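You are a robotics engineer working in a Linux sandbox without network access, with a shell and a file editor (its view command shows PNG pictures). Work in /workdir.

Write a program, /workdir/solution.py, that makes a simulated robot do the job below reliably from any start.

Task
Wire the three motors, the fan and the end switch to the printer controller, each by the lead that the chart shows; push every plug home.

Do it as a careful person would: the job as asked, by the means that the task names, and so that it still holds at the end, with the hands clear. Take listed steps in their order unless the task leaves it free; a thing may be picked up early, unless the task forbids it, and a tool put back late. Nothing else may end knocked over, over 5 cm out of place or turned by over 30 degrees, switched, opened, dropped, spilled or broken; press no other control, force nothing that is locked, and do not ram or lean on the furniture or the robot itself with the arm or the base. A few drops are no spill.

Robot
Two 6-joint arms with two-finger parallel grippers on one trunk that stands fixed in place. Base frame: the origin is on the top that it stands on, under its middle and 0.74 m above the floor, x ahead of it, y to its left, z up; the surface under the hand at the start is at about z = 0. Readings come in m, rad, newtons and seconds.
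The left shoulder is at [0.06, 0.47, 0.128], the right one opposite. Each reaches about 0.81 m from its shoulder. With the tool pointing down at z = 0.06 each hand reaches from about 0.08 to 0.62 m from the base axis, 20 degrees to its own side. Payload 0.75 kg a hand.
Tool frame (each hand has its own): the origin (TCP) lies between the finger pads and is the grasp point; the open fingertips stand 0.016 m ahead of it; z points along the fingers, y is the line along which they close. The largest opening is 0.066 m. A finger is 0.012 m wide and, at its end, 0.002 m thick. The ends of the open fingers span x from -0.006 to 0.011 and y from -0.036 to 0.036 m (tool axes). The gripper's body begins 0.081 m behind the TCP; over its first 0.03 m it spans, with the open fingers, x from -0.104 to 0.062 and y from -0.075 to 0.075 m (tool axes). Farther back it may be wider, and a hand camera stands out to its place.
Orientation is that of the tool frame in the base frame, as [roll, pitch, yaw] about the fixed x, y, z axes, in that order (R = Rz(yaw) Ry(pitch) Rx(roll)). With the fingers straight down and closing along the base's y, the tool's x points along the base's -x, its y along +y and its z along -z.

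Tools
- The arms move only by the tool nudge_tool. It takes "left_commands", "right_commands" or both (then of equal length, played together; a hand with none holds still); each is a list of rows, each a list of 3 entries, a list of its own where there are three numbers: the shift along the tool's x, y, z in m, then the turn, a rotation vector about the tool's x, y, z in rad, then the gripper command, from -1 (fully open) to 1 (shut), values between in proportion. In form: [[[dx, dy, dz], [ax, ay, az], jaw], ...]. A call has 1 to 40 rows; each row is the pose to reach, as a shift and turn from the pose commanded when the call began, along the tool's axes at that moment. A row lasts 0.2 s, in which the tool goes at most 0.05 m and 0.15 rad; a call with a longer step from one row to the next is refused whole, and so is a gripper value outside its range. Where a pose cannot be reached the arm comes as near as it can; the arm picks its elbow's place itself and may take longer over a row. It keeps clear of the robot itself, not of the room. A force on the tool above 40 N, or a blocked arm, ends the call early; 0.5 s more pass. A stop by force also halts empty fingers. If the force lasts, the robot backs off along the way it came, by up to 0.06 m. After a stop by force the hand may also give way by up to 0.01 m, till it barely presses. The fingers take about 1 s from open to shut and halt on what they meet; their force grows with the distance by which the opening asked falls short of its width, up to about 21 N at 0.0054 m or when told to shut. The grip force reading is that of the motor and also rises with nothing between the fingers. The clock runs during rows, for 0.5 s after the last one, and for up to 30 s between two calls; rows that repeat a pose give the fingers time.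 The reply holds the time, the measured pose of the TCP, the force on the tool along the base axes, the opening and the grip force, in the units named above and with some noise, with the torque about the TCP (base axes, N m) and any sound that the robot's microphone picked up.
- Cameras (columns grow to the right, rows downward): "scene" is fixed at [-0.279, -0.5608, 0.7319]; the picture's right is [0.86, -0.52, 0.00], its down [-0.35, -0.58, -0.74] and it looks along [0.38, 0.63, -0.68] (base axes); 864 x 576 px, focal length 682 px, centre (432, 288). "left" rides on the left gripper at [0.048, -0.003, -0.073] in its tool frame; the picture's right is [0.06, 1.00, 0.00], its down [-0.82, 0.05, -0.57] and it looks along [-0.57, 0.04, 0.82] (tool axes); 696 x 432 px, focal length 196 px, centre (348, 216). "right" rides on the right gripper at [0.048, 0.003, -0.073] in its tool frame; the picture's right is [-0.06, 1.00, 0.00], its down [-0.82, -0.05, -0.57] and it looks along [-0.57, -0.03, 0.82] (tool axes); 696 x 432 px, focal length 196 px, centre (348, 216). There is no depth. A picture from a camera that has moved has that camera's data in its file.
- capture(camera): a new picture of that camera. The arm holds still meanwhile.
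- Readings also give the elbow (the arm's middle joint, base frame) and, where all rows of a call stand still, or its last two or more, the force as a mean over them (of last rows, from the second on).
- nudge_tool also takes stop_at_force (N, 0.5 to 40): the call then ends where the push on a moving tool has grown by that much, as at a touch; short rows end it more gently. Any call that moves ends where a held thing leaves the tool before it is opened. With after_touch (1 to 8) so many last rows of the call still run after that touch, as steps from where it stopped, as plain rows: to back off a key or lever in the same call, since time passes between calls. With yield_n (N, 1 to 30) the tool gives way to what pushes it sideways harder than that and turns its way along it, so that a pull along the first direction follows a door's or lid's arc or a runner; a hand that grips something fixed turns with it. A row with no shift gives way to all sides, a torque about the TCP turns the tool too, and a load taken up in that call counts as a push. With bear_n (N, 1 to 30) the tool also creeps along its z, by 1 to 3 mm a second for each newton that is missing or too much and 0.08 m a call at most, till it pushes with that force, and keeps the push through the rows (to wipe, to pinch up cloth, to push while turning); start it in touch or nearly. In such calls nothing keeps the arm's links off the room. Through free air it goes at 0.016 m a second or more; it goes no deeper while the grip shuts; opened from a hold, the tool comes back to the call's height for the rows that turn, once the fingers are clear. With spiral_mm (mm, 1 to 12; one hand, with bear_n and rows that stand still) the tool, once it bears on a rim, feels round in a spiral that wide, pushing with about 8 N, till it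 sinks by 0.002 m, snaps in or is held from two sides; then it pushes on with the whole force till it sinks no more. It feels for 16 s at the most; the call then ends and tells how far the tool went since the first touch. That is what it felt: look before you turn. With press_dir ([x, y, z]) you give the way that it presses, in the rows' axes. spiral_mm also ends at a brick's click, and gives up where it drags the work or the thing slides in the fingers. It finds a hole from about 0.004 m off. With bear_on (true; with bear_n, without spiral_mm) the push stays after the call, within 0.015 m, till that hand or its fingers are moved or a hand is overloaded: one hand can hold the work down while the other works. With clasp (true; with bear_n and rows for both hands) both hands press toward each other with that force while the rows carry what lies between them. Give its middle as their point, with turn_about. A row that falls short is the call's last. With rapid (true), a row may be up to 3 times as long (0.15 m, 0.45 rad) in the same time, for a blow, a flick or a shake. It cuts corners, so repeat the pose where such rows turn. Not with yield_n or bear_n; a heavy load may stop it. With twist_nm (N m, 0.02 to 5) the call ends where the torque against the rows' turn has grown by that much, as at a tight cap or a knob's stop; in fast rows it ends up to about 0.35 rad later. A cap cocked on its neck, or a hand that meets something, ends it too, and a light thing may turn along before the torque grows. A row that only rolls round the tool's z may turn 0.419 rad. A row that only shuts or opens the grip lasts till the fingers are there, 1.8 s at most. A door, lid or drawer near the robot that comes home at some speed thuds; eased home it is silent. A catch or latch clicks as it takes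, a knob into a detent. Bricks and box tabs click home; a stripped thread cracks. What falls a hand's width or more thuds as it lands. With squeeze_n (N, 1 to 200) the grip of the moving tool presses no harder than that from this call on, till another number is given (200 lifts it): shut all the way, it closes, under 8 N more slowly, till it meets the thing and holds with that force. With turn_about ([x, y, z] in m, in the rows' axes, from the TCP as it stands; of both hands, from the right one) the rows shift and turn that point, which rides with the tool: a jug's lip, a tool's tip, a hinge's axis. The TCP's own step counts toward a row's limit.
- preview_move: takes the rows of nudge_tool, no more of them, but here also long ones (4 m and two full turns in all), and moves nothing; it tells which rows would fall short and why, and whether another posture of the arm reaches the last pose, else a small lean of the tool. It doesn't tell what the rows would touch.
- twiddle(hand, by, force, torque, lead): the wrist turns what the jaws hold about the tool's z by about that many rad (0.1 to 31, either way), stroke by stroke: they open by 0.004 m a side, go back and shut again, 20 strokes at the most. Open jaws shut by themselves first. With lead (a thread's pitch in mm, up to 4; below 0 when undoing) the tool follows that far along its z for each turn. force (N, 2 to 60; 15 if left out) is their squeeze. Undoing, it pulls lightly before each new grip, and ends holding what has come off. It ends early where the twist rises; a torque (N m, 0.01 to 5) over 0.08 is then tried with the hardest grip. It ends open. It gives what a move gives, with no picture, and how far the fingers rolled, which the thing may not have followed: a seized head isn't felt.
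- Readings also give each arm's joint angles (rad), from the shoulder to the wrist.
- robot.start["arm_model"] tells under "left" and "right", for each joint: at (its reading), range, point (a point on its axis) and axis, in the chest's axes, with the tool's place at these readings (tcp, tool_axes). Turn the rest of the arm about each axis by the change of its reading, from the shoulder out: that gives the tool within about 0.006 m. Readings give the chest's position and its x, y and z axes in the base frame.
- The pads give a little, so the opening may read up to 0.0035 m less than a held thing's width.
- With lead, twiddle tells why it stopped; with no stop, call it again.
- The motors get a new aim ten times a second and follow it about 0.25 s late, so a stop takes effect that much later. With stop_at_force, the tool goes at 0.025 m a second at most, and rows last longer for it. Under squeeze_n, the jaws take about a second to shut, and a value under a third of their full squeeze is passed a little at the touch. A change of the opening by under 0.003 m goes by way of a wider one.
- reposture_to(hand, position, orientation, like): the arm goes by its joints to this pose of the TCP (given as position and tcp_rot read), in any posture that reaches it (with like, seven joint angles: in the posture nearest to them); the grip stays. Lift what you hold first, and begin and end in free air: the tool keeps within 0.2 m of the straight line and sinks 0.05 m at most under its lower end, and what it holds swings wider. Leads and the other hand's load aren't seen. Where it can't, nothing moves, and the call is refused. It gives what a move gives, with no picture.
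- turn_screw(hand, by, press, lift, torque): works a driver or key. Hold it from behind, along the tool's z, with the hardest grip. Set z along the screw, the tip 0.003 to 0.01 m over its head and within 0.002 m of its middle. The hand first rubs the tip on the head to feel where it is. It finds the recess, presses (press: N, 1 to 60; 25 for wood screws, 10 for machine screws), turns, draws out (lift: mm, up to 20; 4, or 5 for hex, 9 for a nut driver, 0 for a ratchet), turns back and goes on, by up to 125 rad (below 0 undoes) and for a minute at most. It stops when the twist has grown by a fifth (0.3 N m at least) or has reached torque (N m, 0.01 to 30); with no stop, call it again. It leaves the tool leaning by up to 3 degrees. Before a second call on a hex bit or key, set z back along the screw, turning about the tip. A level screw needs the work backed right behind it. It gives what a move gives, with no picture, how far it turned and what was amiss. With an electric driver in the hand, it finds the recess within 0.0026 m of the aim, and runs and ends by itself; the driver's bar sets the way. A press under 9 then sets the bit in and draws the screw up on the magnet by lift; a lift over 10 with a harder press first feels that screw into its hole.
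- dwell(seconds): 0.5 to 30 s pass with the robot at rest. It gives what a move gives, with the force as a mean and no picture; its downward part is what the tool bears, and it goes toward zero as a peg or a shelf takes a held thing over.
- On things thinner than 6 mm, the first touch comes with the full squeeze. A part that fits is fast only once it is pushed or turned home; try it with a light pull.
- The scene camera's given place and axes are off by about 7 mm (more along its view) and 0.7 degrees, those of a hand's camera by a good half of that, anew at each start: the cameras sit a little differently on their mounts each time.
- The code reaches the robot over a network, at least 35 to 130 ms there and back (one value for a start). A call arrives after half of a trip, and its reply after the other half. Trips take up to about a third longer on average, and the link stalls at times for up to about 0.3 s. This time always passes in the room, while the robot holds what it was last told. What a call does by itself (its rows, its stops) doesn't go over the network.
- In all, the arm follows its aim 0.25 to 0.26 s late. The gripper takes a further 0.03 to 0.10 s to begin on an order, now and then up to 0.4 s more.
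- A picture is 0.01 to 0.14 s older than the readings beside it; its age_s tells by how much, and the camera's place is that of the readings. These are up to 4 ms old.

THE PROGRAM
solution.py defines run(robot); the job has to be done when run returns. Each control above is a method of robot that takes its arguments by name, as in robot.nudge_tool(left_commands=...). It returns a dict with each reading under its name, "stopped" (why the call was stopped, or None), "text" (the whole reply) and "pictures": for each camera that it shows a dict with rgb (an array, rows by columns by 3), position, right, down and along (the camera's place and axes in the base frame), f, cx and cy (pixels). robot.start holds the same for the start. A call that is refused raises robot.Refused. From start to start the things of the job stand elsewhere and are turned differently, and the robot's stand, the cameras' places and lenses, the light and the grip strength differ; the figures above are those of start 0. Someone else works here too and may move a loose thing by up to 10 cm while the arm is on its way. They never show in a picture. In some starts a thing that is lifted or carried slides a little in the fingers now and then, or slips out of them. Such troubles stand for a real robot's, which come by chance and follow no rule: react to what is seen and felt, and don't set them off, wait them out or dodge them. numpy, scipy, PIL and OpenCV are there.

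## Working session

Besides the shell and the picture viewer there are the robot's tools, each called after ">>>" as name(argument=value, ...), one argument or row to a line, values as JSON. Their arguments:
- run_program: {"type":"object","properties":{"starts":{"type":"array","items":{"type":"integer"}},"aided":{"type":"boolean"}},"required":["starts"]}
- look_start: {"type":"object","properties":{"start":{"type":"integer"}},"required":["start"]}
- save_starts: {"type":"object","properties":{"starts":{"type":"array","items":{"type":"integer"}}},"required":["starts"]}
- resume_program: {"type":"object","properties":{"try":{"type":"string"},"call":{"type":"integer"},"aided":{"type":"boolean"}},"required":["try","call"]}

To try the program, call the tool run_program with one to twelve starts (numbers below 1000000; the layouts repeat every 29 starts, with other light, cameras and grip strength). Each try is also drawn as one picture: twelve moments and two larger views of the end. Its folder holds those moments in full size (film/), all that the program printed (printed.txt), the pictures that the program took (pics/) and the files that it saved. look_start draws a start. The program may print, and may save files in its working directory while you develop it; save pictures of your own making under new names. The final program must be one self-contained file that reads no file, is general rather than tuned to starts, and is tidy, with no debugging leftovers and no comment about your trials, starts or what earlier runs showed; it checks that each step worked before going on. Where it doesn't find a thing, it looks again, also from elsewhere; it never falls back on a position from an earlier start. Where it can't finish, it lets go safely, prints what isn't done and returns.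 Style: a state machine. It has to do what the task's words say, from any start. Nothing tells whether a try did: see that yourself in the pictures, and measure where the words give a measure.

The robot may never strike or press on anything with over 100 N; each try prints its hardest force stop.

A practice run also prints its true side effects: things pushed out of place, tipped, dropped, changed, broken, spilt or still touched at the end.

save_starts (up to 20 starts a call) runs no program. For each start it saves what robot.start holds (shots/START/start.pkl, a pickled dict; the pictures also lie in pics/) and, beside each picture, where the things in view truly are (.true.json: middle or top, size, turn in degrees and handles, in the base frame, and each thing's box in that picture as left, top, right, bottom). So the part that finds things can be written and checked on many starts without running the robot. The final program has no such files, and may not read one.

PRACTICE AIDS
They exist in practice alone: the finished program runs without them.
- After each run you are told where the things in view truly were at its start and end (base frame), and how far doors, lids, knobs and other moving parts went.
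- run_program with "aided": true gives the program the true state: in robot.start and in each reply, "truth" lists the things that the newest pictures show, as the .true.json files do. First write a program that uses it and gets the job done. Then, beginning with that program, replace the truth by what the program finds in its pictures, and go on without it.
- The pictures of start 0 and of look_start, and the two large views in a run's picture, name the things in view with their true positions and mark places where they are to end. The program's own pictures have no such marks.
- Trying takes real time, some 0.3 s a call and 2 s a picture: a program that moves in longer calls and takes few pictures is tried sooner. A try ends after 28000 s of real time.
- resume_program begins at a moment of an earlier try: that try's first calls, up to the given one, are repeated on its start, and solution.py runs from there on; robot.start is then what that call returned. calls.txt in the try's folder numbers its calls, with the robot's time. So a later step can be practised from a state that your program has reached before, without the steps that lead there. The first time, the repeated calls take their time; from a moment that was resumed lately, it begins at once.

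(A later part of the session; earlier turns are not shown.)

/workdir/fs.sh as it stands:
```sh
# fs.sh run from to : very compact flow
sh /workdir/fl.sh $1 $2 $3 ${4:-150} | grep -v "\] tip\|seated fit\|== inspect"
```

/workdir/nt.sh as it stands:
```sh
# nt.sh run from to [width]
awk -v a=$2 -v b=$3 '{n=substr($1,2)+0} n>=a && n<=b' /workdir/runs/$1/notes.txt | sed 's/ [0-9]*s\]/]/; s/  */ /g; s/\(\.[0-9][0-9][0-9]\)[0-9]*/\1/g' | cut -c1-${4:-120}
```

```bash
cd /workdir && cat src/b_vision.py
```

```text
# ---------------------------------------------------------------- pictures

def camera_pose(picture):
    axes = np.array([picture["right"], picture["down"], picture["along"]], float).T
    return Pose(picture["position"], Rotation.from_matrix(axes).as_matrix())


def sample(image, points):
    """The image at sub-pixel places (NaN outside of it)."""
    grid = (points.reshape(points.shape[0], -1, 2) - 0.5).astype(np.float32)
    values = cv2.remap(image, grid, None, cv2.INTER_LINEAR, borderValue=np.nan)
    return values.reshape(points.shape[:-1])


class View:
    """A hand camera's picture, balanced so that the table is white, and where it was taken from."""

    def __init__(self, picture, pose):
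        self.pose, self.f = pose, picture["f"]
        self.centre = np.array([picture["cx"], picture["cy"]])
        rgb = picture["rgb"].astype(np.float32)
        table = rgb[:150:2, ::2].reshape(-1, 3)
        level = table.min(1)
        self.rgb = rgb / np.maximum(np.median(table[level >= np.median(level)], 0), 1.0)
        red, green, blue = np.moveaxis(self.rgb, 2, 0)
        self.chroma = np.dstack([red - (green + blue) / 2, np.float32(0.866) * (green - blue)])
        self.brightest = np.maximum(np.maximum(red, green), blue)
        self.whiteness = np.minimum(np.minimum(red, green), blue)
        self.saturation = cv2.magnitude(self.chroma[..., 0], self.chroma[..., 1]) / (self.brightest + 0.08)

    def project(self, points, pose=None):
        pose = pose or self.pose
        local = (np.asarray(points) - pose.p) @ pose.R
        return self.centre + self.f * local[..., :2] / np.maximum(local[..., 2:], 1e-3)

    def rays(self, pixels):
        flat = (np.asarray(pixels, float) - self.centre) / self.f
        return np.concatenate([flat, np.ones_like(flat[..., :1])], -1) @ self.pose.R.T

    def at_height(self, pixels, z):
        rays = self.rays(pixels)
        return self.pose.p + rays * (z - self.pose.p[2]) / np.minimum(rays[..., 2:], -1e-3)

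    def scale(self, points):
        """Pixels to a metre at these points."""
        return self.f / np.maximum((np.asarray(points) - self.pose.p) @ self.pose.R[:, 2], 1e-3)

    def shows(self, points, margin=4):
        pixels = self.project(points)
        return np.all((pixels > margin) & (pixels < 2 * self.centre - margin), -1)

    def tint(self, colour, strictness=1.0):
        """How strongly each pixel has this colour."""
        cos, sin = np.cos(HUES[colour] * DEG), np.sin(HUES[colour] * DEG)
        turned = cv2.transform(self.chroma, np.array([[cos, sin], [-sin, cos]]))
        return (turned[..., 0] - np.float32(strictness) * np.abs(turned[..., 1])).clip(0)

    def mask(self, colour):
        return (self.tint(colour, 2.25) > 0) & (self.saturation > 0.2)

    def outline(self, points):
        """The pixel polygon round these points."""
        return cv2.convexHull(self.project(points).clip(-999, 1999).astype(np.int32))

    def core(self, pose):
        """The pixels that lie well inside the body of a plug at this pose."""
        blank = np.zeros(self.brightest.shape, np.uint8)
        return cv2.fillConvexPoly(blank, self.outline(pose(box_corners(BODY - 0.002))), 1) > 0


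Fit = collections.namedtuple("Fit", "pose share swell")
SWELL = (-0.3, 0.12)


def fit_edges(view, image, outline, start, spread, reaches, hidden=None, swell=(0.0, 0.15)):
    """Moves a model so that its edges lie on those of the image.

    outline(eye) lists the model's edges, spread is how far the model may shift and turn in its own
    axes, and hidden(pose, pixels) marks places to leave out. swell is the expected value and the
    spread of the pixels by which blur moves the edges outward. The fit's share tells how much of
    the outline was found where the model has it."""
    spread, step = np.r_[spread, swell[1]], np.zeros(7)
    fractions = np.array([0.14, 0.32, 0.5, 0.68, 0.86])
    for reach in reaches:
        pose = start.nudged(step)
        first, last, inner, sign = map(np.array, zip(*outline(pose.inverse()(view.pose.p))))
        points = first[:, None] + (last - first)[:, None] * fractions[:, None]
        pixels = view.project(pose(points))
        along = pixels[:, -1] - pixels[:, 0]
        length = np.linalg.norm(along, axis=1) + 1e-6
        normal = along[:, ::-1] * [1, -1] / length[:, None]
        normal *= (sign * np.sign(((pixels[:, 0] - view.project(pose(inner))) * normal).sum(1)))[:, None]
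        across = np.arange(-reach - 2, reach + 2.01, 0.25)
        beside = along[:, None] * np.array([-0.08, 0.0, 0.08])[:, None]
        profile = sample(image, pixels[:, :, None, None] + beside[:, None, :, None]
                         + normal[:, None, None, None] * across[:, None]).mean(2)
        drop, across = np.nan_to_num(profile[..., :-4] - profile[..., 4:]), across[2:-2]
        best = np.argmax(drop * np.exp(-0.5 * (across / reach) ** 2) * (np.abs(across) <= reach), -1)
        peak = np.take_along_axis(drop, best[..., None], -1)
        mass = (drop - 0.3 * peak).clip(0) * (np.abs(across - across[best][..., None]) <= 1.5)
        found = pixels + normal[:, None] * ((mass * across).sum(-1) / (mass.sum(-1) + 1e-9))[..., None]
        usable = np.repeat(np.minimum(length / 12, 1.0)[:, None], len(fractions), 1)
        if hidden:
            usable *= ~hidden(pose, pixels)
        strength = (peak[..., 0] / (0.25 * np.percentile(peak, 80) + 1e-6) - 0.3).clip(0, 1)
        weight = (usable * strength).ravel()

        def misses(x):
            gap = view.project(start.nudged(x)(points)) - found
            return (gap * normal[:, None]).sum(-1).ravel() + swell[0] + x[6]

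        miss, slope = jacobian(misses, step)
        change = np.zeros(7)
        for tolerance in (reach, reach / 2, max(reach / 4, 0.35)):
            robust = weight / (1 + ((miss + slope @ change) / tolerance) ** 2) / 0.4 ** 2
            change = -np.linalg.solve(slope.T * robust @ slope + np.diag(spread ** -2),
                                      slope.T * robust @ miss + step / spread ** 2)
        step = step + change
    good = (np.abs(miss + slope @ change) < 0.8) * weight
    return Fit(start.nudged(step), good.sum() / (usable.sum() + 1e-6), swell[0] + step[6])


# ---------------------------------------------------------------- plugs

def fit_plug(view, colour, start, spread, reaches=(4, 3, 2, 1.5), swell=(-0.1, 0.2)):
    def behind_boot(pose, pixels):
        root, end = view.project(pose([[-BODY[0], 0, 0], [-BODY[0] - BOOT - 0.01, 0, 0]]))
        along = (((pixels - root) @ (end - root)) / ((end - root) @ (end - root) + 1e-6)).clip(0, 1)
        gap = np.linalg.norm(pixels - root - along[..., None] * (end - root), axis=-1)
        return gap < 0.0042 * view.scale(pose.p) + 0.5

    return fit_edges(view, view.tint(colour), lambda eye: box_outline(np.zeros(3), BODY, eye, FILLET),
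                     start, spread, reaches, behind_boot, swell)


def lying(x, y, yaw, roll=0.0):
    """The pose of a plug that rests on the table."""
    height = FILLET + (BODY[1:] - FILLET) @ np.abs([np.sin(roll), np.cos(roll)])
    return Pose([x, y, height], yawed(yaw) @ turn([roll, 0, 0]))


def match_body(view, evidence, poses, slack):
    """Slides the silhouettes of these poses over the evidence, by up to slack.

    Returns for each pose its best score and the pixel at which its middle then lies."""
    middle, scale = view.project(poses[0].p), view.scale(poses[0].p)
    zoom = min(1.0, 1100.0 / scale)
    half = int(np.abs(view.project(poses[0].p + box_corners([0.016, 0.016, 0.012])) - middle).max() * zoom) + 3
    slack = int(slack * scale * zoom) + 1
    wide = half + slack
    warp = np.array([[zoom, 0, wide - (middle[0] - 0.5) * zoom], [0, zoom, wide - (middle[1] - 0.5) * zoom]])
    patch = cv2.warpAffine(evidence, warp, (2 * wide + 1, 2 * wide + 1))
    ring = np.ones((2 * max(1, round(0.0025 * scale * zoom)) + 1,) * 2, np.uint8)
    scores, pixels = [], []
    for pose in poses:
        corners = (view.project(pose(box_corners(BODY - 0.0003))) - view.project(pose.p)) * zoom + half
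        inside = cv2.fillConvexPoly(np.zeros((2 * half + 1,) * 2, np.uint8),
                                    cv2.convexHull((corners * 16).astype(np.int32)), 255, cv2.LINE_AA, 4)
        around = cv2.dilate(inside, ring) - inside
        template = (inside / inside.sum() - around / max(around.sum(), 1)).astype(np.float32)
        _, score, _, place = cv2.minMaxLoc(cv2.matchTemplate(patch, template, cv2.TM_CCORR))
        scores.append(score)
        pixels.append(middle + (np.array(place) - slack) / zoom)
    return np.array(scores), np.array(pixels)


def find_pinched(view, colour, expected, axis, swell):
    """A plug that is pinched along this axis of its own, or None. It may have slid and swung in the fingers."""
    evidence = (view.mask(colour) & (view.brightest > 0.06)).astype(np.float32)
    angles = np.arange(-48, 49, 8) * DEG
    poses = [expected.nudged(angle * np.eye(6)[3 + axis]) for angle in angles]
    scores, pixels = match_body(view, evidence, poses, 0.012)
    best = np.argmax(scores - 0.1 * np.abs(angles))
    if scores[best] < 0.45:
        return None
    poses[best].p = view.pose.p + view.rays(pixels[best]) * view.f / view.scale(expected.p)
    spread = np.array([0.003, 0.003, 0.003, 0.02, 0.04, 0.04])
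    spread[[axis, 3 + axis]] = 0.002, 0.2
    return fit_plug(view, colour, poses[best], spread, swell=swell)


def find_held(view, colour, expected, spread, swell):
    """The plug between the camera's own fingers, or None. If it hasn't slipped, it is within spread of expected."""
    fit = find_pinched(view, colour, expected, 1, swell)
    if fit is None:
        return None
    change = expected.inverse() @ fit.pose
    if np.linalg.norm(change.p[::2]) < 0.003 and abs(angle_of(change.R)[1]) < 0.1:
        bound = fit_plug(view, colour, expected.nudged([0.0, change.p[1], 0.0]), spread, swell=swell)
        if bound.share > fit.share - 0.05:
            fit = bound
    return fit if fit.share > 0.5 else None


def find_seated(view, colour, home):
    """The pose of the plug that sits in a socket, more or less deep, or None."""
    fits = [fit_plug(view, colour, home.nudged([-out, 0.0, 0.0]), [0.003, 0.002, 0.0003, 0.02, 0.03, 0.06], swell=SWELL)
            for out in (0.0, 0.005)]
    fit = fits[int(fits[1].share > fits[0].share + 0.05)]
    print("   seated fit", (home.inverse() @ fit.pose).p * 1e3, (home.inverse() @ fit.pose).yaw / DEG, fit.share, view.mask(colour)[view.core(fit.pose)].mean())  # dbg
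    return fit.pose if fit.share > 0.4 and view.mask(colour)[view.core(fit.pose)].mean() > 0.4 else None


def nose_first(view, pose):
    """Turns a plug's pose round if its dark boot lies where its white nose should."""
    reach = BODY[0] + np.array([0.003, 0.005, 0.007])
    places = np.array([[[sign * r, 0, 0] for r in reach] for sign in (1, -1)])
    ahead, behind = np.nan_to_num(sample(view.brightest, view.project(pose(places))), nan=0.6).min(1)
    if ahead < behind:
        pose = Pose(pose.p, yawed(np.pi) @ pose.R)
    return pose, abs(ahead - behind)


class Plug:
    """A loose plug: how well it was seen, and whether another lead lies over it."""

    def __init__(self, view, colour, pose, score):
        self.colour, self.pose, self.score = colour, pose, score
        self.quality = score * np.sqrt(view.scale(pose.p))
        inside = view.core(pose)
        foreign = (view.saturation > 0.3) & (view.tint(colour, 1.5) == 0)
        self.covered = foreign[inside].mean() > 0.04
        self.roll = wrap(2 * np.arctan2(pose.R[2, 1], pose.R[2, 2])) / 2
        self.on_edge = abs(self.roll) > 50 * DEG


def fit_lying(view, colour, evidence, seed):
    """The plug that lies at about this point, or None. A twisted cable may keep it from lying flat."""
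    def best_match(point, yaws, rolls, slack):
        poses = [lying(*point[:2], yaw, roll) for yaw in yaws for roll in rolls]
        scores, pixels = match_body(view, evidence, poses, slack)
        best = np.argmax(scores)
        poses[best].p = view.at_height(pixels[best], poses[best].p[2])
        return poses[best], scores[best]

    rough, score = best_match(seed, np.arange(0, 180, 12) * DEG, np.array([0, 90]) * DEG, 0.010)
    if score < 0.55:
        return None
    rough, contrast = nose_first(view, rough)
    plugs = []
    for rolls, handicap in (([0], 0.0), ([90], 0.03), ([20, 35, 50, 65], 0.05), ([-20, -35, -50, -65], 0.05)):
        pose, score = best_match(rough.p, rough.yaw + np.array([-7, 0, 7]) * DEG, np.array(rolls) * DEG, 0.003)
        turns = [0.08, 0.08, 0.2] if abs(pose.R[2, 2]) > 0.7 else [0.08, 0.2, 0.08]
        pose, share, _ = fit_plug(view, colour, pose, [0.003, 0.0015, 0.0015] + turns, swell=SWELL)
        plugs.append((score * share - handicap, pose, score * share * min(1.0, 0.5 + 2 * contrast)))
    global DBG; DBG = [(round(m, 2), round(np.arctan2(p.R[2, 1], p.R[2, 2]) / DEG)) for m, p, _ in plugs]  # dbg
    plug = Plug(view, colour, *max(plugs, key=lambda plug: plug[0])[1:])
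    plug.dbg = DBG  # dbg
    return plug


def find_plugs(view, colours, on_table):
    """The plugs that lie on the table; on_table(point) tells where to look."""
    plugs = []
    rows, columns = np.indices(view.whiteness.shape)
    ground = view.at_height(np.stack([columns, rows], -1) + 0.5, BODY[2])
    scale = view.scale(ground)
    region = on_table(ground) & (scale > 380)
    for colour in colours:
        mask = view.mask(colour) & region
        if mask.sum() < 30:
            continue
        typical = np.percentile(view.saturation[mask], 70)
        mask &= (view.saturation > 0.55 * typical) | (cv2.erode(mask.astype(np.uint8), np.ones((5, 5))) > 0)
        evidence = np.where(mask, 1.0, 0.5 * (view.saturation > 0.3) * ~view.mask(colour)).astype(np.float32)
        thickness = cv2.distanceTransform(mask.astype(np.uint8), cv2.DIST_L2, 5) / scale
        for _ in range(6):
            row, column = np.unravel_index(np.argmax(thickness), thickness.shape)
            if thickness[row, column] < 0.0038:
                break
            cv2.circle(thickness, (int(column), int(row)), int(0.008 * scale[row, column]), 0, -1)
            plug = fit_lying(view, colour, evidence, ground[row, column])
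            if plug:
                cv2.fillConvexPoly(thickness, view.outline(plug.pose(box_corners(BODY + 0.002))), 0)
                if plug.score > 0.2 and view.shows(plug.pose(box_corners(BODY)), 0).all():
                    plugs.append(plug)
    return plugs


# ---------------------------------------------------------------- sockets

def find_mouths(view):
    """Pixels in the middle of dark oblongs that are framed in white, with their areas."""
    grey = cv2.resize(view.whiteness, None, fx=2, fy=2, interpolation=cv2.INTER_CUBIC)
    white = cv2.dilate(cv2.GaussianBlur(grey, (0, 0), 1.5), np.ones((25, 25), np.uint8))
    mouths = []
    for level in (0.5, 0.33, 0.66):
        count, labels, stats, middles = cv2.connectedComponentsWithStats(
            (grey < level * white).astype(np.uint8), connectivity=4)
        for k in range(1, count):
            x, y, w, h, area = stats[k]
            if not 24 < area < 2600 or w < 0.7 * h or area < 0.45 * w * h or min(x, y) == 0:
                continue
            middle = (middles[k] + 0.5) / 2
            if any(np.linalg.norm(middle - other[:2]) < 3 for other in mouths):
                continue
            blob = np.argwhere(labels[y:y + h, x:x + w] == k)[:, ::-1].astype(np.int32)
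            if area < 0.85 * cv2.contourArea(cv2.convexHull(blob)) or white[y + h // 2, x] < 0.4:
                continue
            mouths.append(np.r_[middle, area / 4])
    return np.array(mouths).reshape(-1, 3)


def socket_outline(width):
    mouth = np.array([[0, -1, -1], [0, 1, -1], [0, 1, 1], [0, -1, 1]]) * [0, width / 2, MOUTH_HEIGHT / 2]
    return lambda eye: (box_outline(COLLAR * [1, 0, 0], COLLAR, eye)
                        + [(mouth[k - 1], mouth[k], np.zeros(3), -1.0) for k in range(4)])


def fit_socket(view, start, width, spread=0.0008, hidden=None):
    return fit_edges(view, view.whiteness, socket_outline(width), start, [spread] * 3 + [0.004] * 3,
                     (2, 1.5, 1.5), hidden, (0.0, 0.3))


def match_mouths(view, mouths, points, prior):
    """Pairs the mouths in a picture with the sockets at these points, for a camera whose pose has
    the covariance prior. Returns {socket: mouth} and the camera's pose that fits them."""
    def pixels(step):
        return view.project(points, view.pose.moved(step))

    sight = points - view.pose.p
    area = 0.010 * MOUTH_HEIGHT * view.scale(points) ** 3 * np.abs(sight[:, 0]) / view.f
    sized = np.abs(np.log(mouths[None, :, 2] / area[:, None])) < 0.9

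    def distances(step, covariance):
        predicted, slope = jacobian(pixels, step)
        spread = slope @ covariance @ slope.transpose(0, 2, 1) + 0.8 ** 2 * np.eye(2)
        miss = mouths[None, :, :2] - predicted[:, None]
        distance = np.einsum("sma,sab,smb->sm", miss, np.linalg.inv(spread), miss)
        return np.where(sized, distance, np.inf), np.log(np.linalg.det(spread))

    def settle(pairs, step):
        for _ in range(2):
            miss, slope = jacobian(
                lambda x: (pixels(x)[list(pairs)] - mouths[list(pairs.values()), :2]).ravel() / 0.8, step)
            covariance = np.linalg.inv(slope.T @ slope + np.linalg.inv(prior))
            step = step - covariance @ (slope.T @ miss + np.linalg.solve(prior, step))
        return step, covariance

    best = ({}, view.pose, 0.0)
    first, size = distances(np.zeros(6), prior)
    for socket, mouth in np.argwhere(first < 14):
        if best[0].get(socket) == mouth:
            continue
        pairs, merit, step = {socket: mouth}, 16 - first[socket, mouth] - size[socket], np.zeros(6)
        while True:
            step, covariance = settle(pairs, step)
            distance, sizes = distances(step, covariance)
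            cost = np.where(distance < 14, distance + sizes[:, None], np.inf)
            cost[list(pairs)], cost[:, list(pairs.values())] = np.inf, np.inf
            a, b = np.unravel_index(np.argmin(cost), cost.shape)
            if cost[a, b] > 16:
                break
            pairs[a], merit = b, merit + 16 - cost[a, b]
        if merit > best[2]:
            best = (pairs, view.pose.moved(step), merit)
    return best[:2]


# ---------------------------------------------------------------- chart

def read_chart(view, distance):
    """The colours of the chart's bars from top to bottom, or None. It stands about this far ahead."""
    heights = {}
    for colour in HUES:
        count, labels = cv2.connectedComponents(view.mask(colour).astype(np.uint8))
        bars = []
        for k in np.flatnonzero(np.bincount(labels.ravel())[1:] >= 20) + 1:
            rays = view.rays(np.argwhere(labels == k)[:, ::-1] + 0.5)
            if rays[:, 0].min() > 0:
                _, y, z = (view.pose.p + rays * (distance - view.pose.p[0]) / rays[:, :1]).T
                if y.std() > max(3 * z.std(), 0.008) and z.mean() > -0.05:
                    bars.append((y.std(), z.mean()))
        if not bars:
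            return None
        heights[colour] = max(bars)[1]
    colours = sorted(heights, key=heights.get, reverse=True)
    gaps = -np.diff([heights[colour] for colour in colours])
    return colours if gaps.min() > 0.35 * gaps.max() else None
```

```bash
cd /workdir && cat src/d_table.py dev.py; cat fl.sh; ls runs runs/018_start10; du -sh runs
```

```text
# ---------------------------------------------------------------- the table

def patch(xs, ys):
    return np.array([[x, y, 0.0] for x, y in itertools.product(xs, ys)])


# A place for the fingers on a plug: how far along it, how wide they open, and whether cables lie under their tips.
Spot = collections.namedtuple("Spot", "part shift opening high crowded")
PARTS = {"body": ((0.0, -0.004, 0.003), 0.008), "boot": ((-0.022, -0.026), 0.004), "nose": ((0.019,), 0.006)}


class Table:
    """The cables and the plugs on the table, as the hand cameras last saw them."""

    CELL, CORNER, CELLS = 0.002, np.array([-0.08, -0.68]), (350, 680)
    PLUG = patch(np.arange(-0.020, 0.0201, 0.002), np.arange(-0.007, 0.0071, 0.002))
    FINGER = np.arange(-0.007, 0.0071, 0.002)

    def __init__(self, survey):
        self.survey = survey
        cells = np.moveaxis(np.indices(self.CELLS), 0, -1)
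        self.points = np.dstack([self.CORNER + cells * self.CELL, np.full(self.CELLS, 0.003)])
        self.cables = np.zeros(self.CELLS, np.uint8)
        self.seated = {}
        self.forget()

    def forget(self):
        """Marks all that was seen as out of date."""
        self.detail, self.plugs = np.zeros(self.CELLS), []

    def cells(self, points):
        cells = np.rint((points[..., :2] - self.CORNER) / self.CELL).astype(int).clip(0, np.array(self.CELLS) - 1)
        return cells[..., 0], cells[..., 1]

    def among_devices(self, points):
        x, y = np.moveaxis(self.survey.row.inverse()(points)[..., :2], -1, 0)
        return (x > -0.002) & (y > ROW[-1] - 0.045) & (y < ROW[0] + 0.045)

    def open_ground(self, points):
        """Whether these places lie on the table, and not where the devices or the chart stand."""
        x, y = points[..., 0], np.abs(points[..., 1])
        return (x > -0.08) & (x < 0.62) & (y < 0.68) & ~((x > 0.37) & (y < 0.38)) & ~self.among_devices(points)

    def clears(self, pose):
        """Whether a hand in this pose stays clear of the devices, their plugs, the chart, the wall and the trunk."""
        hull = pose(HAND_HULL)
        x, y, z = hull.T
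        chart = (x > 0.38 + 0.6 * z) & (np.abs(y) < 0.36) & (z < 0.29)
        plugs = self.among_devices(hull + [0.035, 0.0, 0.0]) & (z < 0.042) & (HAND_HULL[:, 2] < 0)
        trunk = cv2.pointPolygonTest(cv2.convexHull(hull[:, :2].astype(np.float32)), (0.0, 0.0), True) > -0.005
        return not (trunk or np.any(chart | plugs | (x > 0.62) | (self.among_devices(hull) & (z < 0.09))))

    def home(self, index):
        """The pose of a plug that is home in this socket."""
        return self.survey.socket(index).nudged([-BODY[0], 0.0, 0.0])

    def note(self, view):
        """Takes in a picture. Returns the loose plugs that it shows."""
        def is_seated(plug):
            return any(np.linalg.norm(view.project(self.home(index).p) - view.project(plug.pose.p))
                       < 0.018 * view.scale(plug.pose.p)
                       for index, colour in self.seated.items() if colour == plug.colour)

        found = [plug for plug in find_plugs(view, HUES, self.open_ground) if not is_seated(plug)]
        labels = np.where(view.brightest < 0.25, np.nan, 0.0).astype(np.float32)
        for number, colour in enumerate(HUES, 1):
            mask = (view.mask(colour) & (view.saturation > 0.27) & (view.brightest > 0.1)).astype(np.uint8)
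            for plug in found:
                if plug.colour == colour:
                    cv2.fillConvexPoly(mask, view.outline(plug.pose(box_corners(BODY + 0.0025))), 0)
            labels[mask > 0] = number
        pixels = (view.project(self.points) - 0.5).clip(-9, 999).astype(np.float32)
        seen = cv2.remap(labels, pixels, None, cv2.INTER_NEAREST, borderValue=np.nan)
        detail = view.pose.p[2] / ((self.points - view.pose.p) ** 2).sum(-1)
        better = ~np.isnan(seen) & (detail > 0.9 * self.detail) & (detail > 0.8)
        self.cables[better] = (seen * self.open_ground(self.points))[better]
        self.detail[better] = detail[better]
        for plug in found:
            same = [other for other in self.plugs
                    if other.colour == plug.colour and np.linalg.norm(other.pose.p - plug.pose.p) < 0.015]
            if all(other.quality < 1.1 * plug.quality for other in same):
                self.plugs = [other for other in self.plugs if other not in same] + [plug]
        return found

    def cable(self, colour):
        return self.cables == list(HUES).index(colour) + 1

    def loose(self, colour):
        """The loose plugs of a colour, the best seen first."""
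        return sorted((plug for plug in self.plugs if plug.colour == colour), key=lambda plug: -plug.score)

    def solids(self, but=None):
        """The cells that plugs take up."""
        taken = np.zeros(self.CELLS, bool)
        for plug in self.plugs:
            if but is None or plug.colour != but.colour or np.linalg.norm(plug.pose.p - but.pose.p) > 0.015:
                taken[self.cells(lying(*plug.pose.p[:2], plug.pose.yaw)(self.PLUG))] = True
        for index in self.seated:
            taken[self.cells(self.home(index).nudged([-0.015, 0.0, 0.0])(self.PLUG * [2, 1, 1]))] = True
        return taken

    def room(self, taken):
        """For each cell, how far the nearest taken one is."""
        return cv2.distanceTransform((~taken).astype(np.uint8), cv2.DIST_L2, 5) * self.CELL

    def spots(self, plug):
        """The best place for the fingers on each part of a plug."""
        solids, flat, spots = self.solids(plug), lying(*plug.pose.p[:2], plug.pose.yaw), []
        foreign = (self.cables > 0) & ~self.cable(plug.colour)
        for part, (shifts, half) in PARTS.items():
            choices = []
            for shift in shifts:
                tips = self.cells(flat(patch(self.FINGER + shift, np.outer([-1, 1], half + np.array([0.003, 0.005, 0.007])).flat)))
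                between = self.cells(flat(patch(self.FINGER + shift, np.arange(-half - 0.007, half + 0.0071, 0.002))))
                covered = plug.covered if part == "body" else foreign[between].sum() > 1
                high = part == "body" and np.count_nonzero(self.cables[tips]) > 1
                choices.append(Spot(part, shift, 2 * half + 0.009, high, covered or solids[tips].any()))
            spots.append(min(choices, key=lambda spot: (spot.crowded, spot.high)))
        return spots

    def cable_holds(self, colour, middle):
        """Places where the fingers fit round a lead's cable, as (point, direction), those near the middle first."""
        own = self.cable(colour)
        points = self.points[own]
        room = self.room(self.solids() | ((self.cables > 0) & ~own))[own]
        fresh = room > 0.008
        for k in np.argsort(np.linalg.norm(points - middle, axis=1) + 8 * (0.016 - room).clip(0)):
            distances = np.linalg.norm(points - points[k], axis=1)
            near = points[distances < 0.012]
            if fresh[k] and len(near) > 10:
                spread, axes = np.linalg.eigh(np.cov(near[:, :2].T))
                if spread[0] < 0.002 ** 2 and spread[1] > 0.005 ** 2:
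                    fresh &= distances > 0.01
                    yield near.mean(0), np.arctan2(axes[1, 1], axes[0, 1])

    def free_places(self, colour, middle, heading):
        """Poses for a plug with room round it, near this middle and heading, the best first."""
        own = self.cable(colour)
        fixed = ~self.open_ground(self.points) | (np.linalg.norm(self.points, axis=-1) < 0.075)
        room = np.minimum(self.room(self.solids() | fixed | ((self.cables > 0) & ~own)), self.room(own) + 0.008)
        places = patch(np.arange(-0.08, 0.081, 0.008), np.arange(-0.16, 0.161, 0.008)) + [*middle, 0.0]
        shape = np.vstack([patch([-0.02, 0.018], [0.0]), patch([-0.007, 0.007], [-0.01, 0.0, 0.01])])
        yaws = heading + np.array([0, 25, -25, 50, -50]) * DEG
        costs = [np.linalg.norm(places[:, :2] - middle, axis=1) + 0.04 * abs(yaw - heading)
                 - 12 * room[self.cells(places[:, None] + shape @ yawed(yaw).T)].min(1).clip(0, 0.018) for yaw in yaws]
        for k in np.argsort(np.ravel(costs))[:1500]:
            yield lying(*places[k % len(places), :2], yaws[k // len(places)])


# ---- practice harness
import pickle as _pk, time as _tm, traceback as _tb, builtins as _bi
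_LOG = []; _TXT = open('notes.txt', 'w'); _ROB = []
def print(*a):
    _bi.print('[%d %.0fs]' % (len(_LOG), _ROB[0].t if _ROB else 0), *a, file=_TXT, flush=True)
np.set_printoptions(linewidth=200, suppress=True, precision=3, legacy='1.25')
Plug.__repr__ = lambda p: '<%s %.3f %.3f z%.1f yaw%.0f s%.2f%s%s>' % (p.colour, *p.pose.p[:2], p.pose.p[2] * 1e3, p.pose.yaw / DEG, p.score, ' COV' * int(p.covered), ' R%.0f' % (p.roll / DEG) * int(abs(p.roll) > 0.12))
class _Rec:
    def __init__(s, r):
        s._r = r; s.start = r.start; s.Refused = r.Refused; s.t = 0; s._put('start', {}, r.start); _ROB.append(s)
    def _put(s, name, kw, rep):
        rep = dict(rep); s.t = rep.get('time_s', s.t); s.truth = rep.get('truth') or getattr(s, 'truth', None)
        rep['pictures'] = {c: dict(p, rgb=cv2.imencode('.png', p['rgb'])[1].tobytes()) for c, p in rep.get('pictures', {}).items()}
        extra = [l for l in rep.get('text', '').split('\n') if not l.startswith(('left', 'right', 'chest', 'time_s', 'taken','stops so far'))]+[l for l in rep.get('text','').split('\n') if 'out of reach' in l]
        st = [getattr(a, 'errors').copy() for a in _ARMS]
        _LOG.append((name, kw, rep, st))
        if extra and name != 'preview_move': print('   <<', name, extra)
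    def __getattr__(s, name):
        def call(**kw):
            rep = getattr(s._r, name)(**kw); s._put(name, kw, rep); return rep
        return call
_ARMS = []
_init = Arm.__init__
def _init2(self, *a):
    _init(self, *a); _ARMS.append(self)
Arm.__init__ = _init2
_run = run
def run(robot):
    t = _tm.process_time()
    try:
        _run(_Rec(robot))
    except Exception:
        print(_tb.format_exc()); _bi.print('CRASH')
    print('cpu', _tm.process_time() - t)
    _pk.dump(_LOG, open('log.pkl', 'wb'))
    _bi.print(open('notes.txt').read().split('\n')[-3][-200:])
# fl.sh run from to : compact flow
sh /workdir/nt.sh $1 $2 $3 200 | grep -v ' push\| aim\| touch\|socket \[\|== choose\|== pick\|== carry\|== release\|== recover\|] at \|] down\|carried\|as was asked\|snap\|== lay' | sed 's/\[\x27[a-z]*\x27\]//; s/ 0\.999//' | cut -c1-${4:-135}
runs:
002_start0
003_start0
004_start1
004_start2
004_start6
005_start0
005_start1
005_start6
005_start9
006_start0
006_start1
006_start9
007_start1
008_start1
009_start0
009_start1
009_start6
009_start9
010_start0
010_start1
010_start2
011_start0
012_start1
012_start2
012_start3
012_start4
012_start6
012_start7
012_start8
012_start9
013_start1
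013_start2
013_start3
013_start4
014_start0
015_start12
015_start19
015_start2
015_start4
015_start6
015_start7
015_start8
015_start9
016_start6
017_start6
018_start0
018_start1
018_start10
018_start11
018_start19
018_start3
018_start5
018_start6

runs/018_start10:
calls.txt
film.png
notes.txt
printed.txt
solution.py
528M	runs
```

```bash
cd /workdir && sh nt.sh 018_start10 820 940 150 | grep -v "as was asked" | head -120; cat runs/018_start10/printed.txt | tail -5
```

```text
[821] held [ 2.278 0.191 12.943] [0.354 0.517 0.021] 0.889 -0.313
[821] tip [ 3.292 -0.193 -1.922] 23.061
[821] socket [-0.064 0.318 0.121] 0.743
[824] aim [-3.89 -2.463 0.019]
[827] aim [-3.982 -1.84 0.336]
[830] aim [-1.243 -1.192 0.143]
[831] touch [ 0.066 -0.706 -0.482] [-4.3 4.4 1.6]
[832] push 4 [ 1.595 -0.739 -0.376] [-6.9 3. 1.1]
[833] push 7 [ 3.052 -1.093 -0.326] [-11.7 5. 3.1]
[834] push 10 [ 3.537 -1.007 -0.355] [-11.7 2.3 0.4]
[835] push 13 [ 5.296 -0.994 -0.514] [-14.3 0.9 0.7]
[836] << nudge_tool ['heard: snap']
[836] push 16 [ 7.925 -0.968 -0.333] [-18. 4.3 -0.3]
[837] push 16 [ 8.008 -1.203 -0.363] [-21.3 4.2 2. ]
[837] == release ['blue'] 1 left
[841] seated fit [-2.196 0.69 -0.134] -1.599 0.757 0.932
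[841] == choose ['blue'] 1 left
[841] == inspect ['blue'] 1 left
[844] seated fit [-3.187 0.505 -0.064] -1.038 0.608 0.906
[844] == press ['blue'] 1 left
[848] at [ 0.103 1.384 -1.036] [-0.1 -0.7 4.4]
[849] width 0.016 [-0.9 -3.2 3. ]
[850] push 7 [ 4.237 -0.161 -0.737] [-10.6 4.4 6.3]
[851] push 10 [ 4.024 -0.41 -0.646] [-15. 5.9 1.7]
[852] push 13 [ 4.786 -0.02 -0.475] [-20.8 8.2 5.3]
[853] push 16 [ 5.619 0.145 -0.982] [-18.7 -1. 4. ]
[854] push 19 [ 5.864 -0.003 -1.13 ] [-22.5 -1.7 6.2]
[854] == release ['blue'] 1 left
[858] seated fit [-1.49 0.21 -0.204] 0.428 0.735 0.968
[858] == choose ['blue'] 1 left
[858] == inspect ['blue'] 1 left
[861] seated fit [0.18 0.366 0.033] 0.046 0.999 0.990
[861] == choose ['red'] 0 left
[861] == inspect ['red'] 0 left
[864] seated fit [-1.495 0.025 -0.201] 0.004 0.734 0.968
[864] == press ['blue'] 1 left
[868] at [-0.721 0.537 -0.902] [-1. -1.1 6.5]
[869] << nudge_tool ['heard: pop', 'stopped in row 1 (left hand): the force on the tool passed its limit at 40 N (the readings are from after the stop
[869] width 0.018 [-1. 9.7 0.3]
[869] Setback: the fingers didn't close on the plug alone
[869] == recover ['blue'] 1 left
[870] << nudge_tool ['heard: snap']
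[873] == choose ['blue'] 1 left
[873] == inspect ['blue'] 1 left
[876] seated fit [0.202 0.454 0.05 ] 0.451 0.999 0.979
[876] == choose ['red'] 0 left
[876] == inspect ['red'] 0 left
[879] seated fit [-1.754 0.526 -0.089] -2.787 0.594 0.876
[879] == choose ['blue'] 1 left
[879] == inspect ['blue'] 1 left
[882] seated fit [-0.183 0.326 0.051] 0.348 0.999 0.983
[882] == choose ['red'] 2 left
[882] == inspect ['red'] 2 left
[885] seated fit [-0.04 0.361 -0.013] 0.581 0.999 0.974
[885] == choose ['green'] 3 left
[885] == inspect ['green'] 3 left
[888] seated fit [-0.07 0.47 -0.031] 0.375 0.999 0.977
[888] == choose ['blue'] 4 left
[888] == inspect ['blue'] 4 left
[891] seated fit [-0.414 -0.702 0.012] 2.101 0.999 0.944
[891] == choose ['purple'] 5 left
[891] == inspect ['purple'] 5 left
[896] seated fit [-0.361 0.09 -0.024] 0.507 0.999 0.991
[896] == choose ['yellow'] 6 right
[896] == inspect ['yellow'] 6 right
[899] seated fit [-0.785 0.927 -0.051] -3.752 0.999 0.983
[899] == choose ['green'] 7 right
[899] == inspect ['green'] 7 right
[902] seated fit [-0.096 0.095 -0.01 ] -0.087 0.999 0.998
[902] == choose ['yellow'] 8 right
[902] == inspect ['yellow'] 8 right
[905] seated fit [-0.648 1.141 -0.033] -3.818 0.999 0.967
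[905] == choose ['purple'] 9 right
[909] All five leads are plugged in.
[909] cpu 211.898
[909 1170s] All five leads are plugged in.
```

View /workdir/runs/018_start10/film.png

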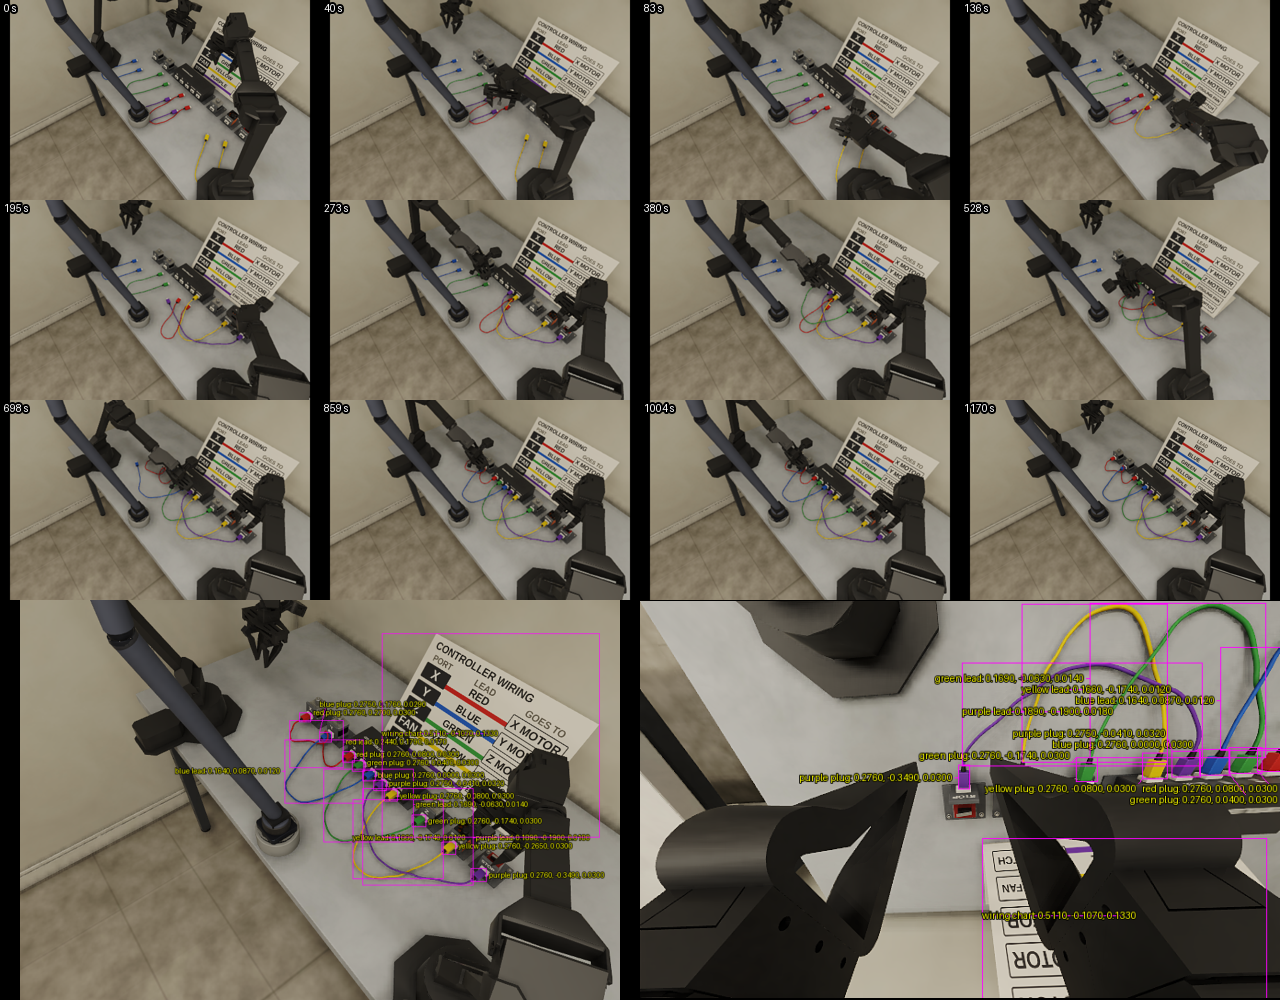

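```bash
cd /workdir && for d in runs/012_* runs/013_* runs/015_* runs/018_*; do s=$(grep -o "heard:[^']*" $d/notes.txt | grep -o snap | wc -l); p=$(grep -o "heard:[^']*" $d/notes.txt | grep -o pop | wc -l); echo "$d snaps $s pops $p net $((s-p)) :: $(tail -2 $d/notes.txt | head -1 | cut -c1-100)"; done; cat runs/*/notes.txt | grep -o "heard:[^']*" | sort | uniq -c | sort -rn | head -20
```

```text
runs/012_start1 snaps 11 pops 2 net 9 :: [1556 2010s] Not plugged in: X motor, STOP port, FAN port
runs/012_start2 snaps 12 pops 3 net 9 :: [1535 2205s] Not plugged in: Z port, Y port
runs/012_start3 snaps 12 pops 4 net 8 :: [1536 2285s] Not plugged in: X port, Y port
runs/012_start4 snaps 12 pops 3 net 9 :: [1858 2564s] Not plugged in: Y port, STOP port, FAN port, fan
runs/012_start6 snaps 8 pops 2 net 6 :: 
runs/012_start7 snaps 13 pops 4 net 9 :: [1148 1530s] Not plugged in: Y port
runs/012_start8 snaps 5 pops 1 net 4 :: 
runs/012_start9 snaps 12 pops 2 net 10 :: [1429 2031s] Not plugged in: Z port, Y port
runs/013_start1 snaps 10 pops 0 net 10 :: [592 707s] All five leads are plugged in.
runs/013_start2 snaps 8 pops 0 net 8 :: [1103 1247s] Not plugged in: Z port, Z motor
runs/013_start3 snaps 10 pops 0 net 10 :: [736 916s] All five leads are plugged in.
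runs/013_start4 snaps 9 pops 0 net 9 :: [838 1059s] Not plugged in: Z port
runs/015_start12 snaps 10 pops 0 net 10 :: [570 692s] All five leads are plugged in.
runs/015_start19 snaps 8 pops 0 net 8 :: [913 1318s] Not plugged in: X motor, X port
runs/015_start2 snaps 10 pops 0 net 10 :: [538 690s] All five leads are plugged in.
runs/015_start4 snaps 10 pops 0 net 10 :: [547 681s] All five leads are plugged in.
runs/015_start6 snaps 8 pops 0 net 8 :: [886 1173s] Not plugged in: Z port, Z motor
runs/015_start7 snaps 10 pops 0 net 10 :: [548 664s] All five leads are plugged in.
runs/015_start8 snaps 11 pops 1 net 10 :: [645 787s] All five leads are plugged in.
runs/015_start9 snaps 10 pops 0 net 10 :: [561 747s] All five leads are plugged in.
runs/018_start0 snaps 12 pops 2 net 10 :: [886 1302s] All five leads are plugged in.
runs/018_start1 snaps 10 pops 0 net 10 :: [613 806s] All five leads are plugged in.
runs/018_start10 snaps 11 pops 1 net 10 :: [909 1170s] All five leads are plugged in.
runs/018_start11 snaps 10 pops 0 net 10 :: [537 702s] All five leads are plugged in.
runs/018_start19 snaps 11 pops 1 net 10 :: [743 1108s] All five leads are plugged in.
runs/018_start3 snaps 12 pops 2 net 10 :: [936 1388s] All five leads are plugged in.
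runs/018_start5 snaps 10 pops 0 net 10 :: [483 634s] All five leads are plugged in.
runs/018_start6 snaps 10 pops 0 net 10 :: [641 898s] All five leads are plugged in.
    312 heard: snap
     27 heard: pop
      2 heard: pop, pop
      1 heard: thud
```

```bash
cd /workdir && cat sm.py; python sm.py 018; sh fs.sh 018_start10 690 845 | head -80
```

```text
# sm.py NNN : one-line summaries of a batch
import sys,glob,re,collections
for d in sorted(glob.glob(f'/workdir/runs/{sys.argv[1]}_*'),key=lambda d:int(d.split('start')[1])):
    try: T=open(d+'/notes.txt').read().split('\n')
    except Exception: print(d,'no notes'); continue
    c=collections.Counter(re.findall(r'== (\w+)','\n'.join(T)))
    q=[''.join(w[0] for w in re.findall(r"'(\w+)'",l.split('}')[1])) for l in T if "{0:" in l]
    print(d.split('/')[-1],*q[:1],*[f'{k}={c[k]}' for k in ('pick','lay','tug','insert','inspect','press','recover') if c[k]],'tries=%d'%sum(' touch' in l for l in T),'snaps=%d'%sum('snap' in l for l in T),T[-3][:70])
    G=collections.defaultdict(list)
    for l in T:
        m=re.match(r'\[(\d+) \d+s\]\s*(.*)',l)
        if m and ('etback' in l or ('heard' in l and 'snap' not in l) or 'passed its limit' in l or 'out of reach' in l):
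            G[re.sub(r'stopped in row \d+ \(\w+ hand\): |Setback: |the |<< nudge_tool ','',m[2])[:58]].append(m[1])
        elif 'Error' in l: print('    ',l[:150])
    for k,v in G.items(): print('    ',k,'@',','.join(v[:6]),'...'*(len(v)>6))
018_start0 rpygbrygbp pick=19 lay=8 tug=2 insert=12 inspect=13 press=3 recover=1 tries=12 snaps=12 [886 1302s] All five leads are plugged in.
     ['heard: pop, pop'] @ 311 
     fingers didn't close on plug alone @ 445 
018_start1 rypgbrygbp pick=15 lay=5 insert=10 inspect=10 press=1 tries=11 snaps=10 [613 806s] All five leads are plugged in.
018_start3 rpygbrygbp pick=17 lay=6 tug=1 insert=12 inspect=25 press=1 tries=12 snaps=12 [936 1388s] All five leads are plugged in.
     ['heard: pop'] @ 438,646 
018_start5 gbrpyrygbp pick=12 lay=2 insert=10 inspect=10 tries=10 snaps=10 [483 634s] All five leads are plugged in.
018_start6 rypgbrygbp pick=16 lay=6 tug=2 insert=10 inspect=10 recover=1 tries=10 snaps=10 [641 898s] All five leads are plugged in.
     fingers didn't close on cable @ 430 
018_start10 ypgrbrygbp pick=16 lay=7 tug=1 insert=13 inspect=13 press=2 recover=1 tries=22 snaps=11 [909 1170s] All five leads are plugged in.
     ['heard: pop', 'force on tool passed its limit at 40 N (re @ 869 
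     fingers didn't close on plug alone @ 869 
018_start11 rypgbrygbp pick=13 lay=3 insert=10 inspect=10 press=1 tries=10 snaps=10 [537 702s] All five leads are plugged in.
018_start19 rypgbrygbp pick=20 lay=6 insert=11 inspect=16 recover=3 tries=11 snaps=11 [743 1108s] All five leads are plugged in.
     right hand was stopped: held thing left tool; commanded po @ 338 
     left hand was stopped: held thing left tool; commanded pos @ 363 
     ['heard: pop'] @ 401 
     fingers didn't close on plug alone @ 578 
[693] width 0.015 [-0.5 -1.6 4.3]
[694] held [ 3.47 0.386 13.103] [-0.873 1.741 53.219] -0.286
[699] == insert  1 left
[702] held [ 3.14 0.271 13.751] [ 0.616 2.054 -0.461] 0.955 -0.285
[721] held [ 3.345 0.316 13.888] [ 0.292 -0.46 -0.878] 0.926 -0.286
[740] held [ 4.123 0.279 13.806] [0.26 0.351 0.278] 0.962 -0.281
[759] held [ 4.75 0.204 13.504] [-0.088 -0.87 0.083] 0.963 -0.280
[775] held [ 4.672 0.255 13.461] [ 0.112 0.733 -0.3 ] 0.997 -0.285
[793] lay at [0.18 0.278 0.006] 10.0 
[804] plugs blue [<blue 0.179 0.274 z5.5 yaw62 s0.71>] ['bo bo no ']
[807] near <blue 0.180 0.276 z5.3 yaw63 s0.79> bo bo no 
[808] spot body facing 63 left
[812] width 0.014 [ 0.3 -1.3 2.8]
[813] held [ 2.258 0.403 12.867] [-1.394 1.861 62.666] -0.313
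[818] == insert  1 left
[821] held [ 2.278 0.191 12.943] [0.354 0.517 0.021] 0.889 -0.313
[844] == press  1 left
```

```bash
cd /workdir && sh nt.sh 018_start10 698 795 110 | grep -v "tip \[" | head -100
```

```text
[698] carried [-0.9 -1.3 3.2] 0.015
[699] == insert ['blue'] 1 left
[702] held [ 3.14 0.271 13.751] [ 0.616 2.054 -0.461] 0.955 -0.285
[702] socket [-0.281 0.106 0.157] 0.852
[705] aim [-3.142 -1.563 -0.604]
[708] aim [-2.802 -0.088 0.108]
[709] touch [-2.391 -0.945 -0.797] [-6.2 6.3 0.6]
[710] push 4 [-1.957 -2.098 -1.066] [-8.9 4.5 0. ]
[711] push 7 [-1.543 -5.56 -0.721] [-11.1 1.5 0.2]
[712] push 10 [-1.535 -6.293 -0.071] [-12.8 2.4 -1.7]
[713] push 13 [-1.575 -7.726 0.621] [-15.8 -0.3 -0.3]
[714] push 16 [ 0.989 -9.558 2.669] [-18.7 0.2 -1.8]
[715] push 19 [ 0.702 -8.464 2.341] [-21.3 4.4 -2.4]
[716] push 22 [ 1.047 -7.867 0.695] [-20.1 -7.8 5. ]
[717] push 25 [ 1.262 -6.461 -0.581] [-22.2 -8.4 -3.4]
[721] held [ 3.345 0.316 13.888] [ 0.292 -0.46 -0.878] 0.926 -0.286
[721] socket [0.003 0.296 0.018] 0.648
[724] aim [-3.547 -1.208 0.015]
[727] aim [-3.474 -0.153 -0.523]
[728] touch [-2.775 -1.524 -0.659] [-6.2 7.5 0.7]
[729] push 4 [-2.067 -1.676 -1.473] [-10.2 7.7 -0.6]
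[730] push 7 [-1.876 -1.758 -2.398] [-11.8 3.6 0.8]
[731] push 10 [-1.475 -1.966 -2.511] [-15.1 3. -0.4]
[732] push 13 [-1.139 -0.311 -3.409] [-21.3 8.6 1.3]
[733] push 16 [ 1.413 6.602 -6.193] [-17.4 -3.6 -3.7]
[734] push 19 [ 1.414 6.442 -6.048] [-18.2 -6.2 -2.9]
[735] push 22 [ 1.338 6.13 -6.119] [-22.5 -6.2 -2.2]
[736] push 25 [ 1.533 5.955 -5.925] [-27.6 2. -4.2]
[740] held [ 4.123 0.279 13.806] [0.26 0.351 0.278] 0.962 -0.281
[740] socket [-0.055 0.151 -0.125] 0.801
[743] aim [-2.626 -1.571 0.535]
[746] aim [-2.936 -0.09 0.035]
[747] touch [-2.282 -2.366 -1.178] [-5.6 8.3 1. ]
[748] push 4 [-1.997 -3.008 -1.918] [-10.4 8.3 0.5]
[749] push 7 [-1.804 -3.011 -3.245] [-11.5 2.6 2.8]
[750] push 10 [ 1.142 5.482 -6.735] [-10.1 -2.4 -4.5]
[751] push 13 [ 1.035 5.039 -6.709] [-12.5 -5.4 -4.3]
[752] push 16 [ 1.076 5.034 -6.648] [-14.1 -6.3 -4.2]
[753] push 19 [ 1.039 4.746 -6.606] [-21.1 1.3 -6.4]
[754] push 22 [ 0.936 3.98 -5.907] [-24.4 2.4 -6.8]
[755] push 25 [ 1.042 3.673 -5.499] [-26.9 2.2 -5.3]
[759] held [ 4.75 0.204 13.504] [-0.088 -0.87 0.083] 0.963 -0.280
[759] socket [-0.335 0.089 0.105] 0.866
[762] aim [-2.544 -0.591 -0.588]
[763] touch [-0.454 0.576 -0.84 ] [-6.1 6.3 0.5]
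[764] push 4 [ 0.978 2.064 -1.521] [-6.3 -0.9 2.7]
[765] push 7 [ 1.055 2.279 -2.013] [-5.1 -8.7 -2.5]
[766] push 10 [ 1.009 2.002 -2.082] [-15.6 4.2 2.1]
[767] push 13 [ 1.123 1.962 -2.064] [-16.6 2.5 -0.1]
[768] push 16 [ 0.998 1.907 -2.098] [-19.1 3.7 -1.1]
[769] push 19 [ 1.081 1.666 -1.925] [-23.8 6.8 -1. ]
[770] push 22 [ 1.075 1.61 -2.033] [-27.8 5.7 3.7]
[771] push 25 [ 1.211 1.553 -2.692] [-21. -8.8 -1.6]
[775] held [ 4.672 0.255 13.461] [ 0.112 0.733 -0.3 ] 0.997 -0.285
[775] socket [-0.419 0.016 0.319] 0.810
[778] aim [-3.114 -1.947 -0.137]
[781] aim [-3.153 -0.359 0.122]
[782] touch [-2.204 -2.547 0.46 ] [-6.5 5.4 1.1]
[783] push 4 [-1.613 -4.866 0.417] [-6.9 1.2 1.4]
[784] push 7 [-1.072 -6.105 0.859] [-11. 2.2 0.7]
[785] push 10 [-0.922 -8.092 1.782] [-13.3 1.3 -1.8]
[786] push 13 [-0.802 -8.39 2.311] [-15.8 -0.2 -2.3]
[787] push 16 [ 0.879 -9.101 2.09 ] [-20. -1.4 2.2]
[788] push 19 [ 1.008 -8.431 1.981] [-24.8 7.1 1.6]
[789] push 22 [ 1.123 -8.136 1.804] [-20. -10.6 -3.5]
[790] push 25 [ 1.466 -7.628 1.46 ] [-25.9 -7. -0.5]
[792] == lay ['blue'] 1 left
[793] lay at [0.18 0.278 0.006] 10.0 
```

```bash
cd /workdir && cat runs/*/notes.txt | grep "heard" | grep -o "<< [a-z_]*" | sort | uniq -c; echo; sh fs.sh 018_start0 270 330; echo ----; sh fs.sh 018_start3 405 445; echo ---; sh fs.sh 018_start3 610 650; echo ---; sh fs.sh 018_start19 320 405
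```

```text
    342 << nudge_tool

[296] plugs purple [<purple 0.221 0.059 z5.9 yaw71 s0.29 COV>] ['boX^ boX noX ']
[296] == tug  5 right
[306] width 0.000 [ 3.8 -5.7 9.1]
[309] lay at [ 0.188 -0.04 0.006] 25.000 
[311] << nudge_tool ['heard: pop, pop']
----
[427] plugs green [<green 0.199 0.190 z5.9 yaw18 s0.88>, <green 0.223 -0.081 z6.6 yaw-34 s0.54 R7>] ['bo bo no ', 'bo^ bo noX ']
[430] near <green 0.225 -0.081 z7.1 yaw-37 s0.56 R7> bo^ bo noX 
[431] spot body facing -37 right
[435] width 0.015 [1. 0.2 5.7]
[436] held [ 2.508 -1.152 17.683] [ -0.026 -4.301 -39.249] 0.612 -0.289
[438] << nudge_tool ['heard: pop']
[441] == insert  7 right
[444] held [ 2.351 -0.845 16.169] [-0.694 8.931 2.101] 0.810 -0.289
---
[631] plugs yellow [] []
[631] == tug  6 left
[644] width 0.002 [0.3 1.3 1.1]
[646] << nudge_tool ['heard: pop']
[647] lay at [ 0.196 -0.207 0.006] 0.0 
---
[324] plugs purple [<purple 0.170 0.010 z6.4 yaw69 s0.84 R8>] ['bo bo no ']
[328] near <purple 0.171 0.009 z6.6 yaw68 s0.80> bo bo no 
[329] spot body facing 68 right
[333] width 0.015 [ 0.2 -0.7 5.2]
[334] held [ 2.135 0.496 14.106] [ 0.009 -0.02 68.031] 0.981 -0.317
[338] << nudge_tool ['stopped in row 8 (right hand): the held thing left the tool; the commanded pose is now the measured one']
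[338] Setback: the right hand was stopped: stopped in row 8 (right hand): the held thing left the tool; the commanded pose is now the measured one
[348] plugs purple [<purple 0.166 0.011 z6.1 yaw78 s0.82>] ['bo bo no ']
[353] near <purple 0.168 0.011 z5.6 yaw77 s0.80> bo bo no 
[354] spot body facing 77 left
[358] width 0.015 [-1.5 6.2 4.1]
[359] held [ 1.268 -1.079 13.148] [-0.628 0.241 77.004] -0.316
[363] << nudge_tool ['stopped in row 1 (left hand): the held thing left the tool; the commanded pose is now the measured one']
[363] Setback: the left hand was stopped: stopped in row 1 (left hand): the held thing left the tool; the commanded pose is now the measured one
[372] plugs purple [<purple 0.162 0.003 z6.0 yaw79 s0.81>] ['bo bo no ']
[377] near <purple 0.163 0.003 z6.0 yaw78 s0.81> bo bo no 
[378] spot body facing 78 left
[382] width 0.015 [-0.4 3.8 3.6]
[383] held [ 0.7 -1.165 12.977] [-0.642 0.63 77.127] -0.298
[388] == insert  5 left
[391] held [ 0.872 -1.274 12.779] [ 0.28 -1.641 0.548] -0.295
[401] << nudge_tool ['heard: pop']
```

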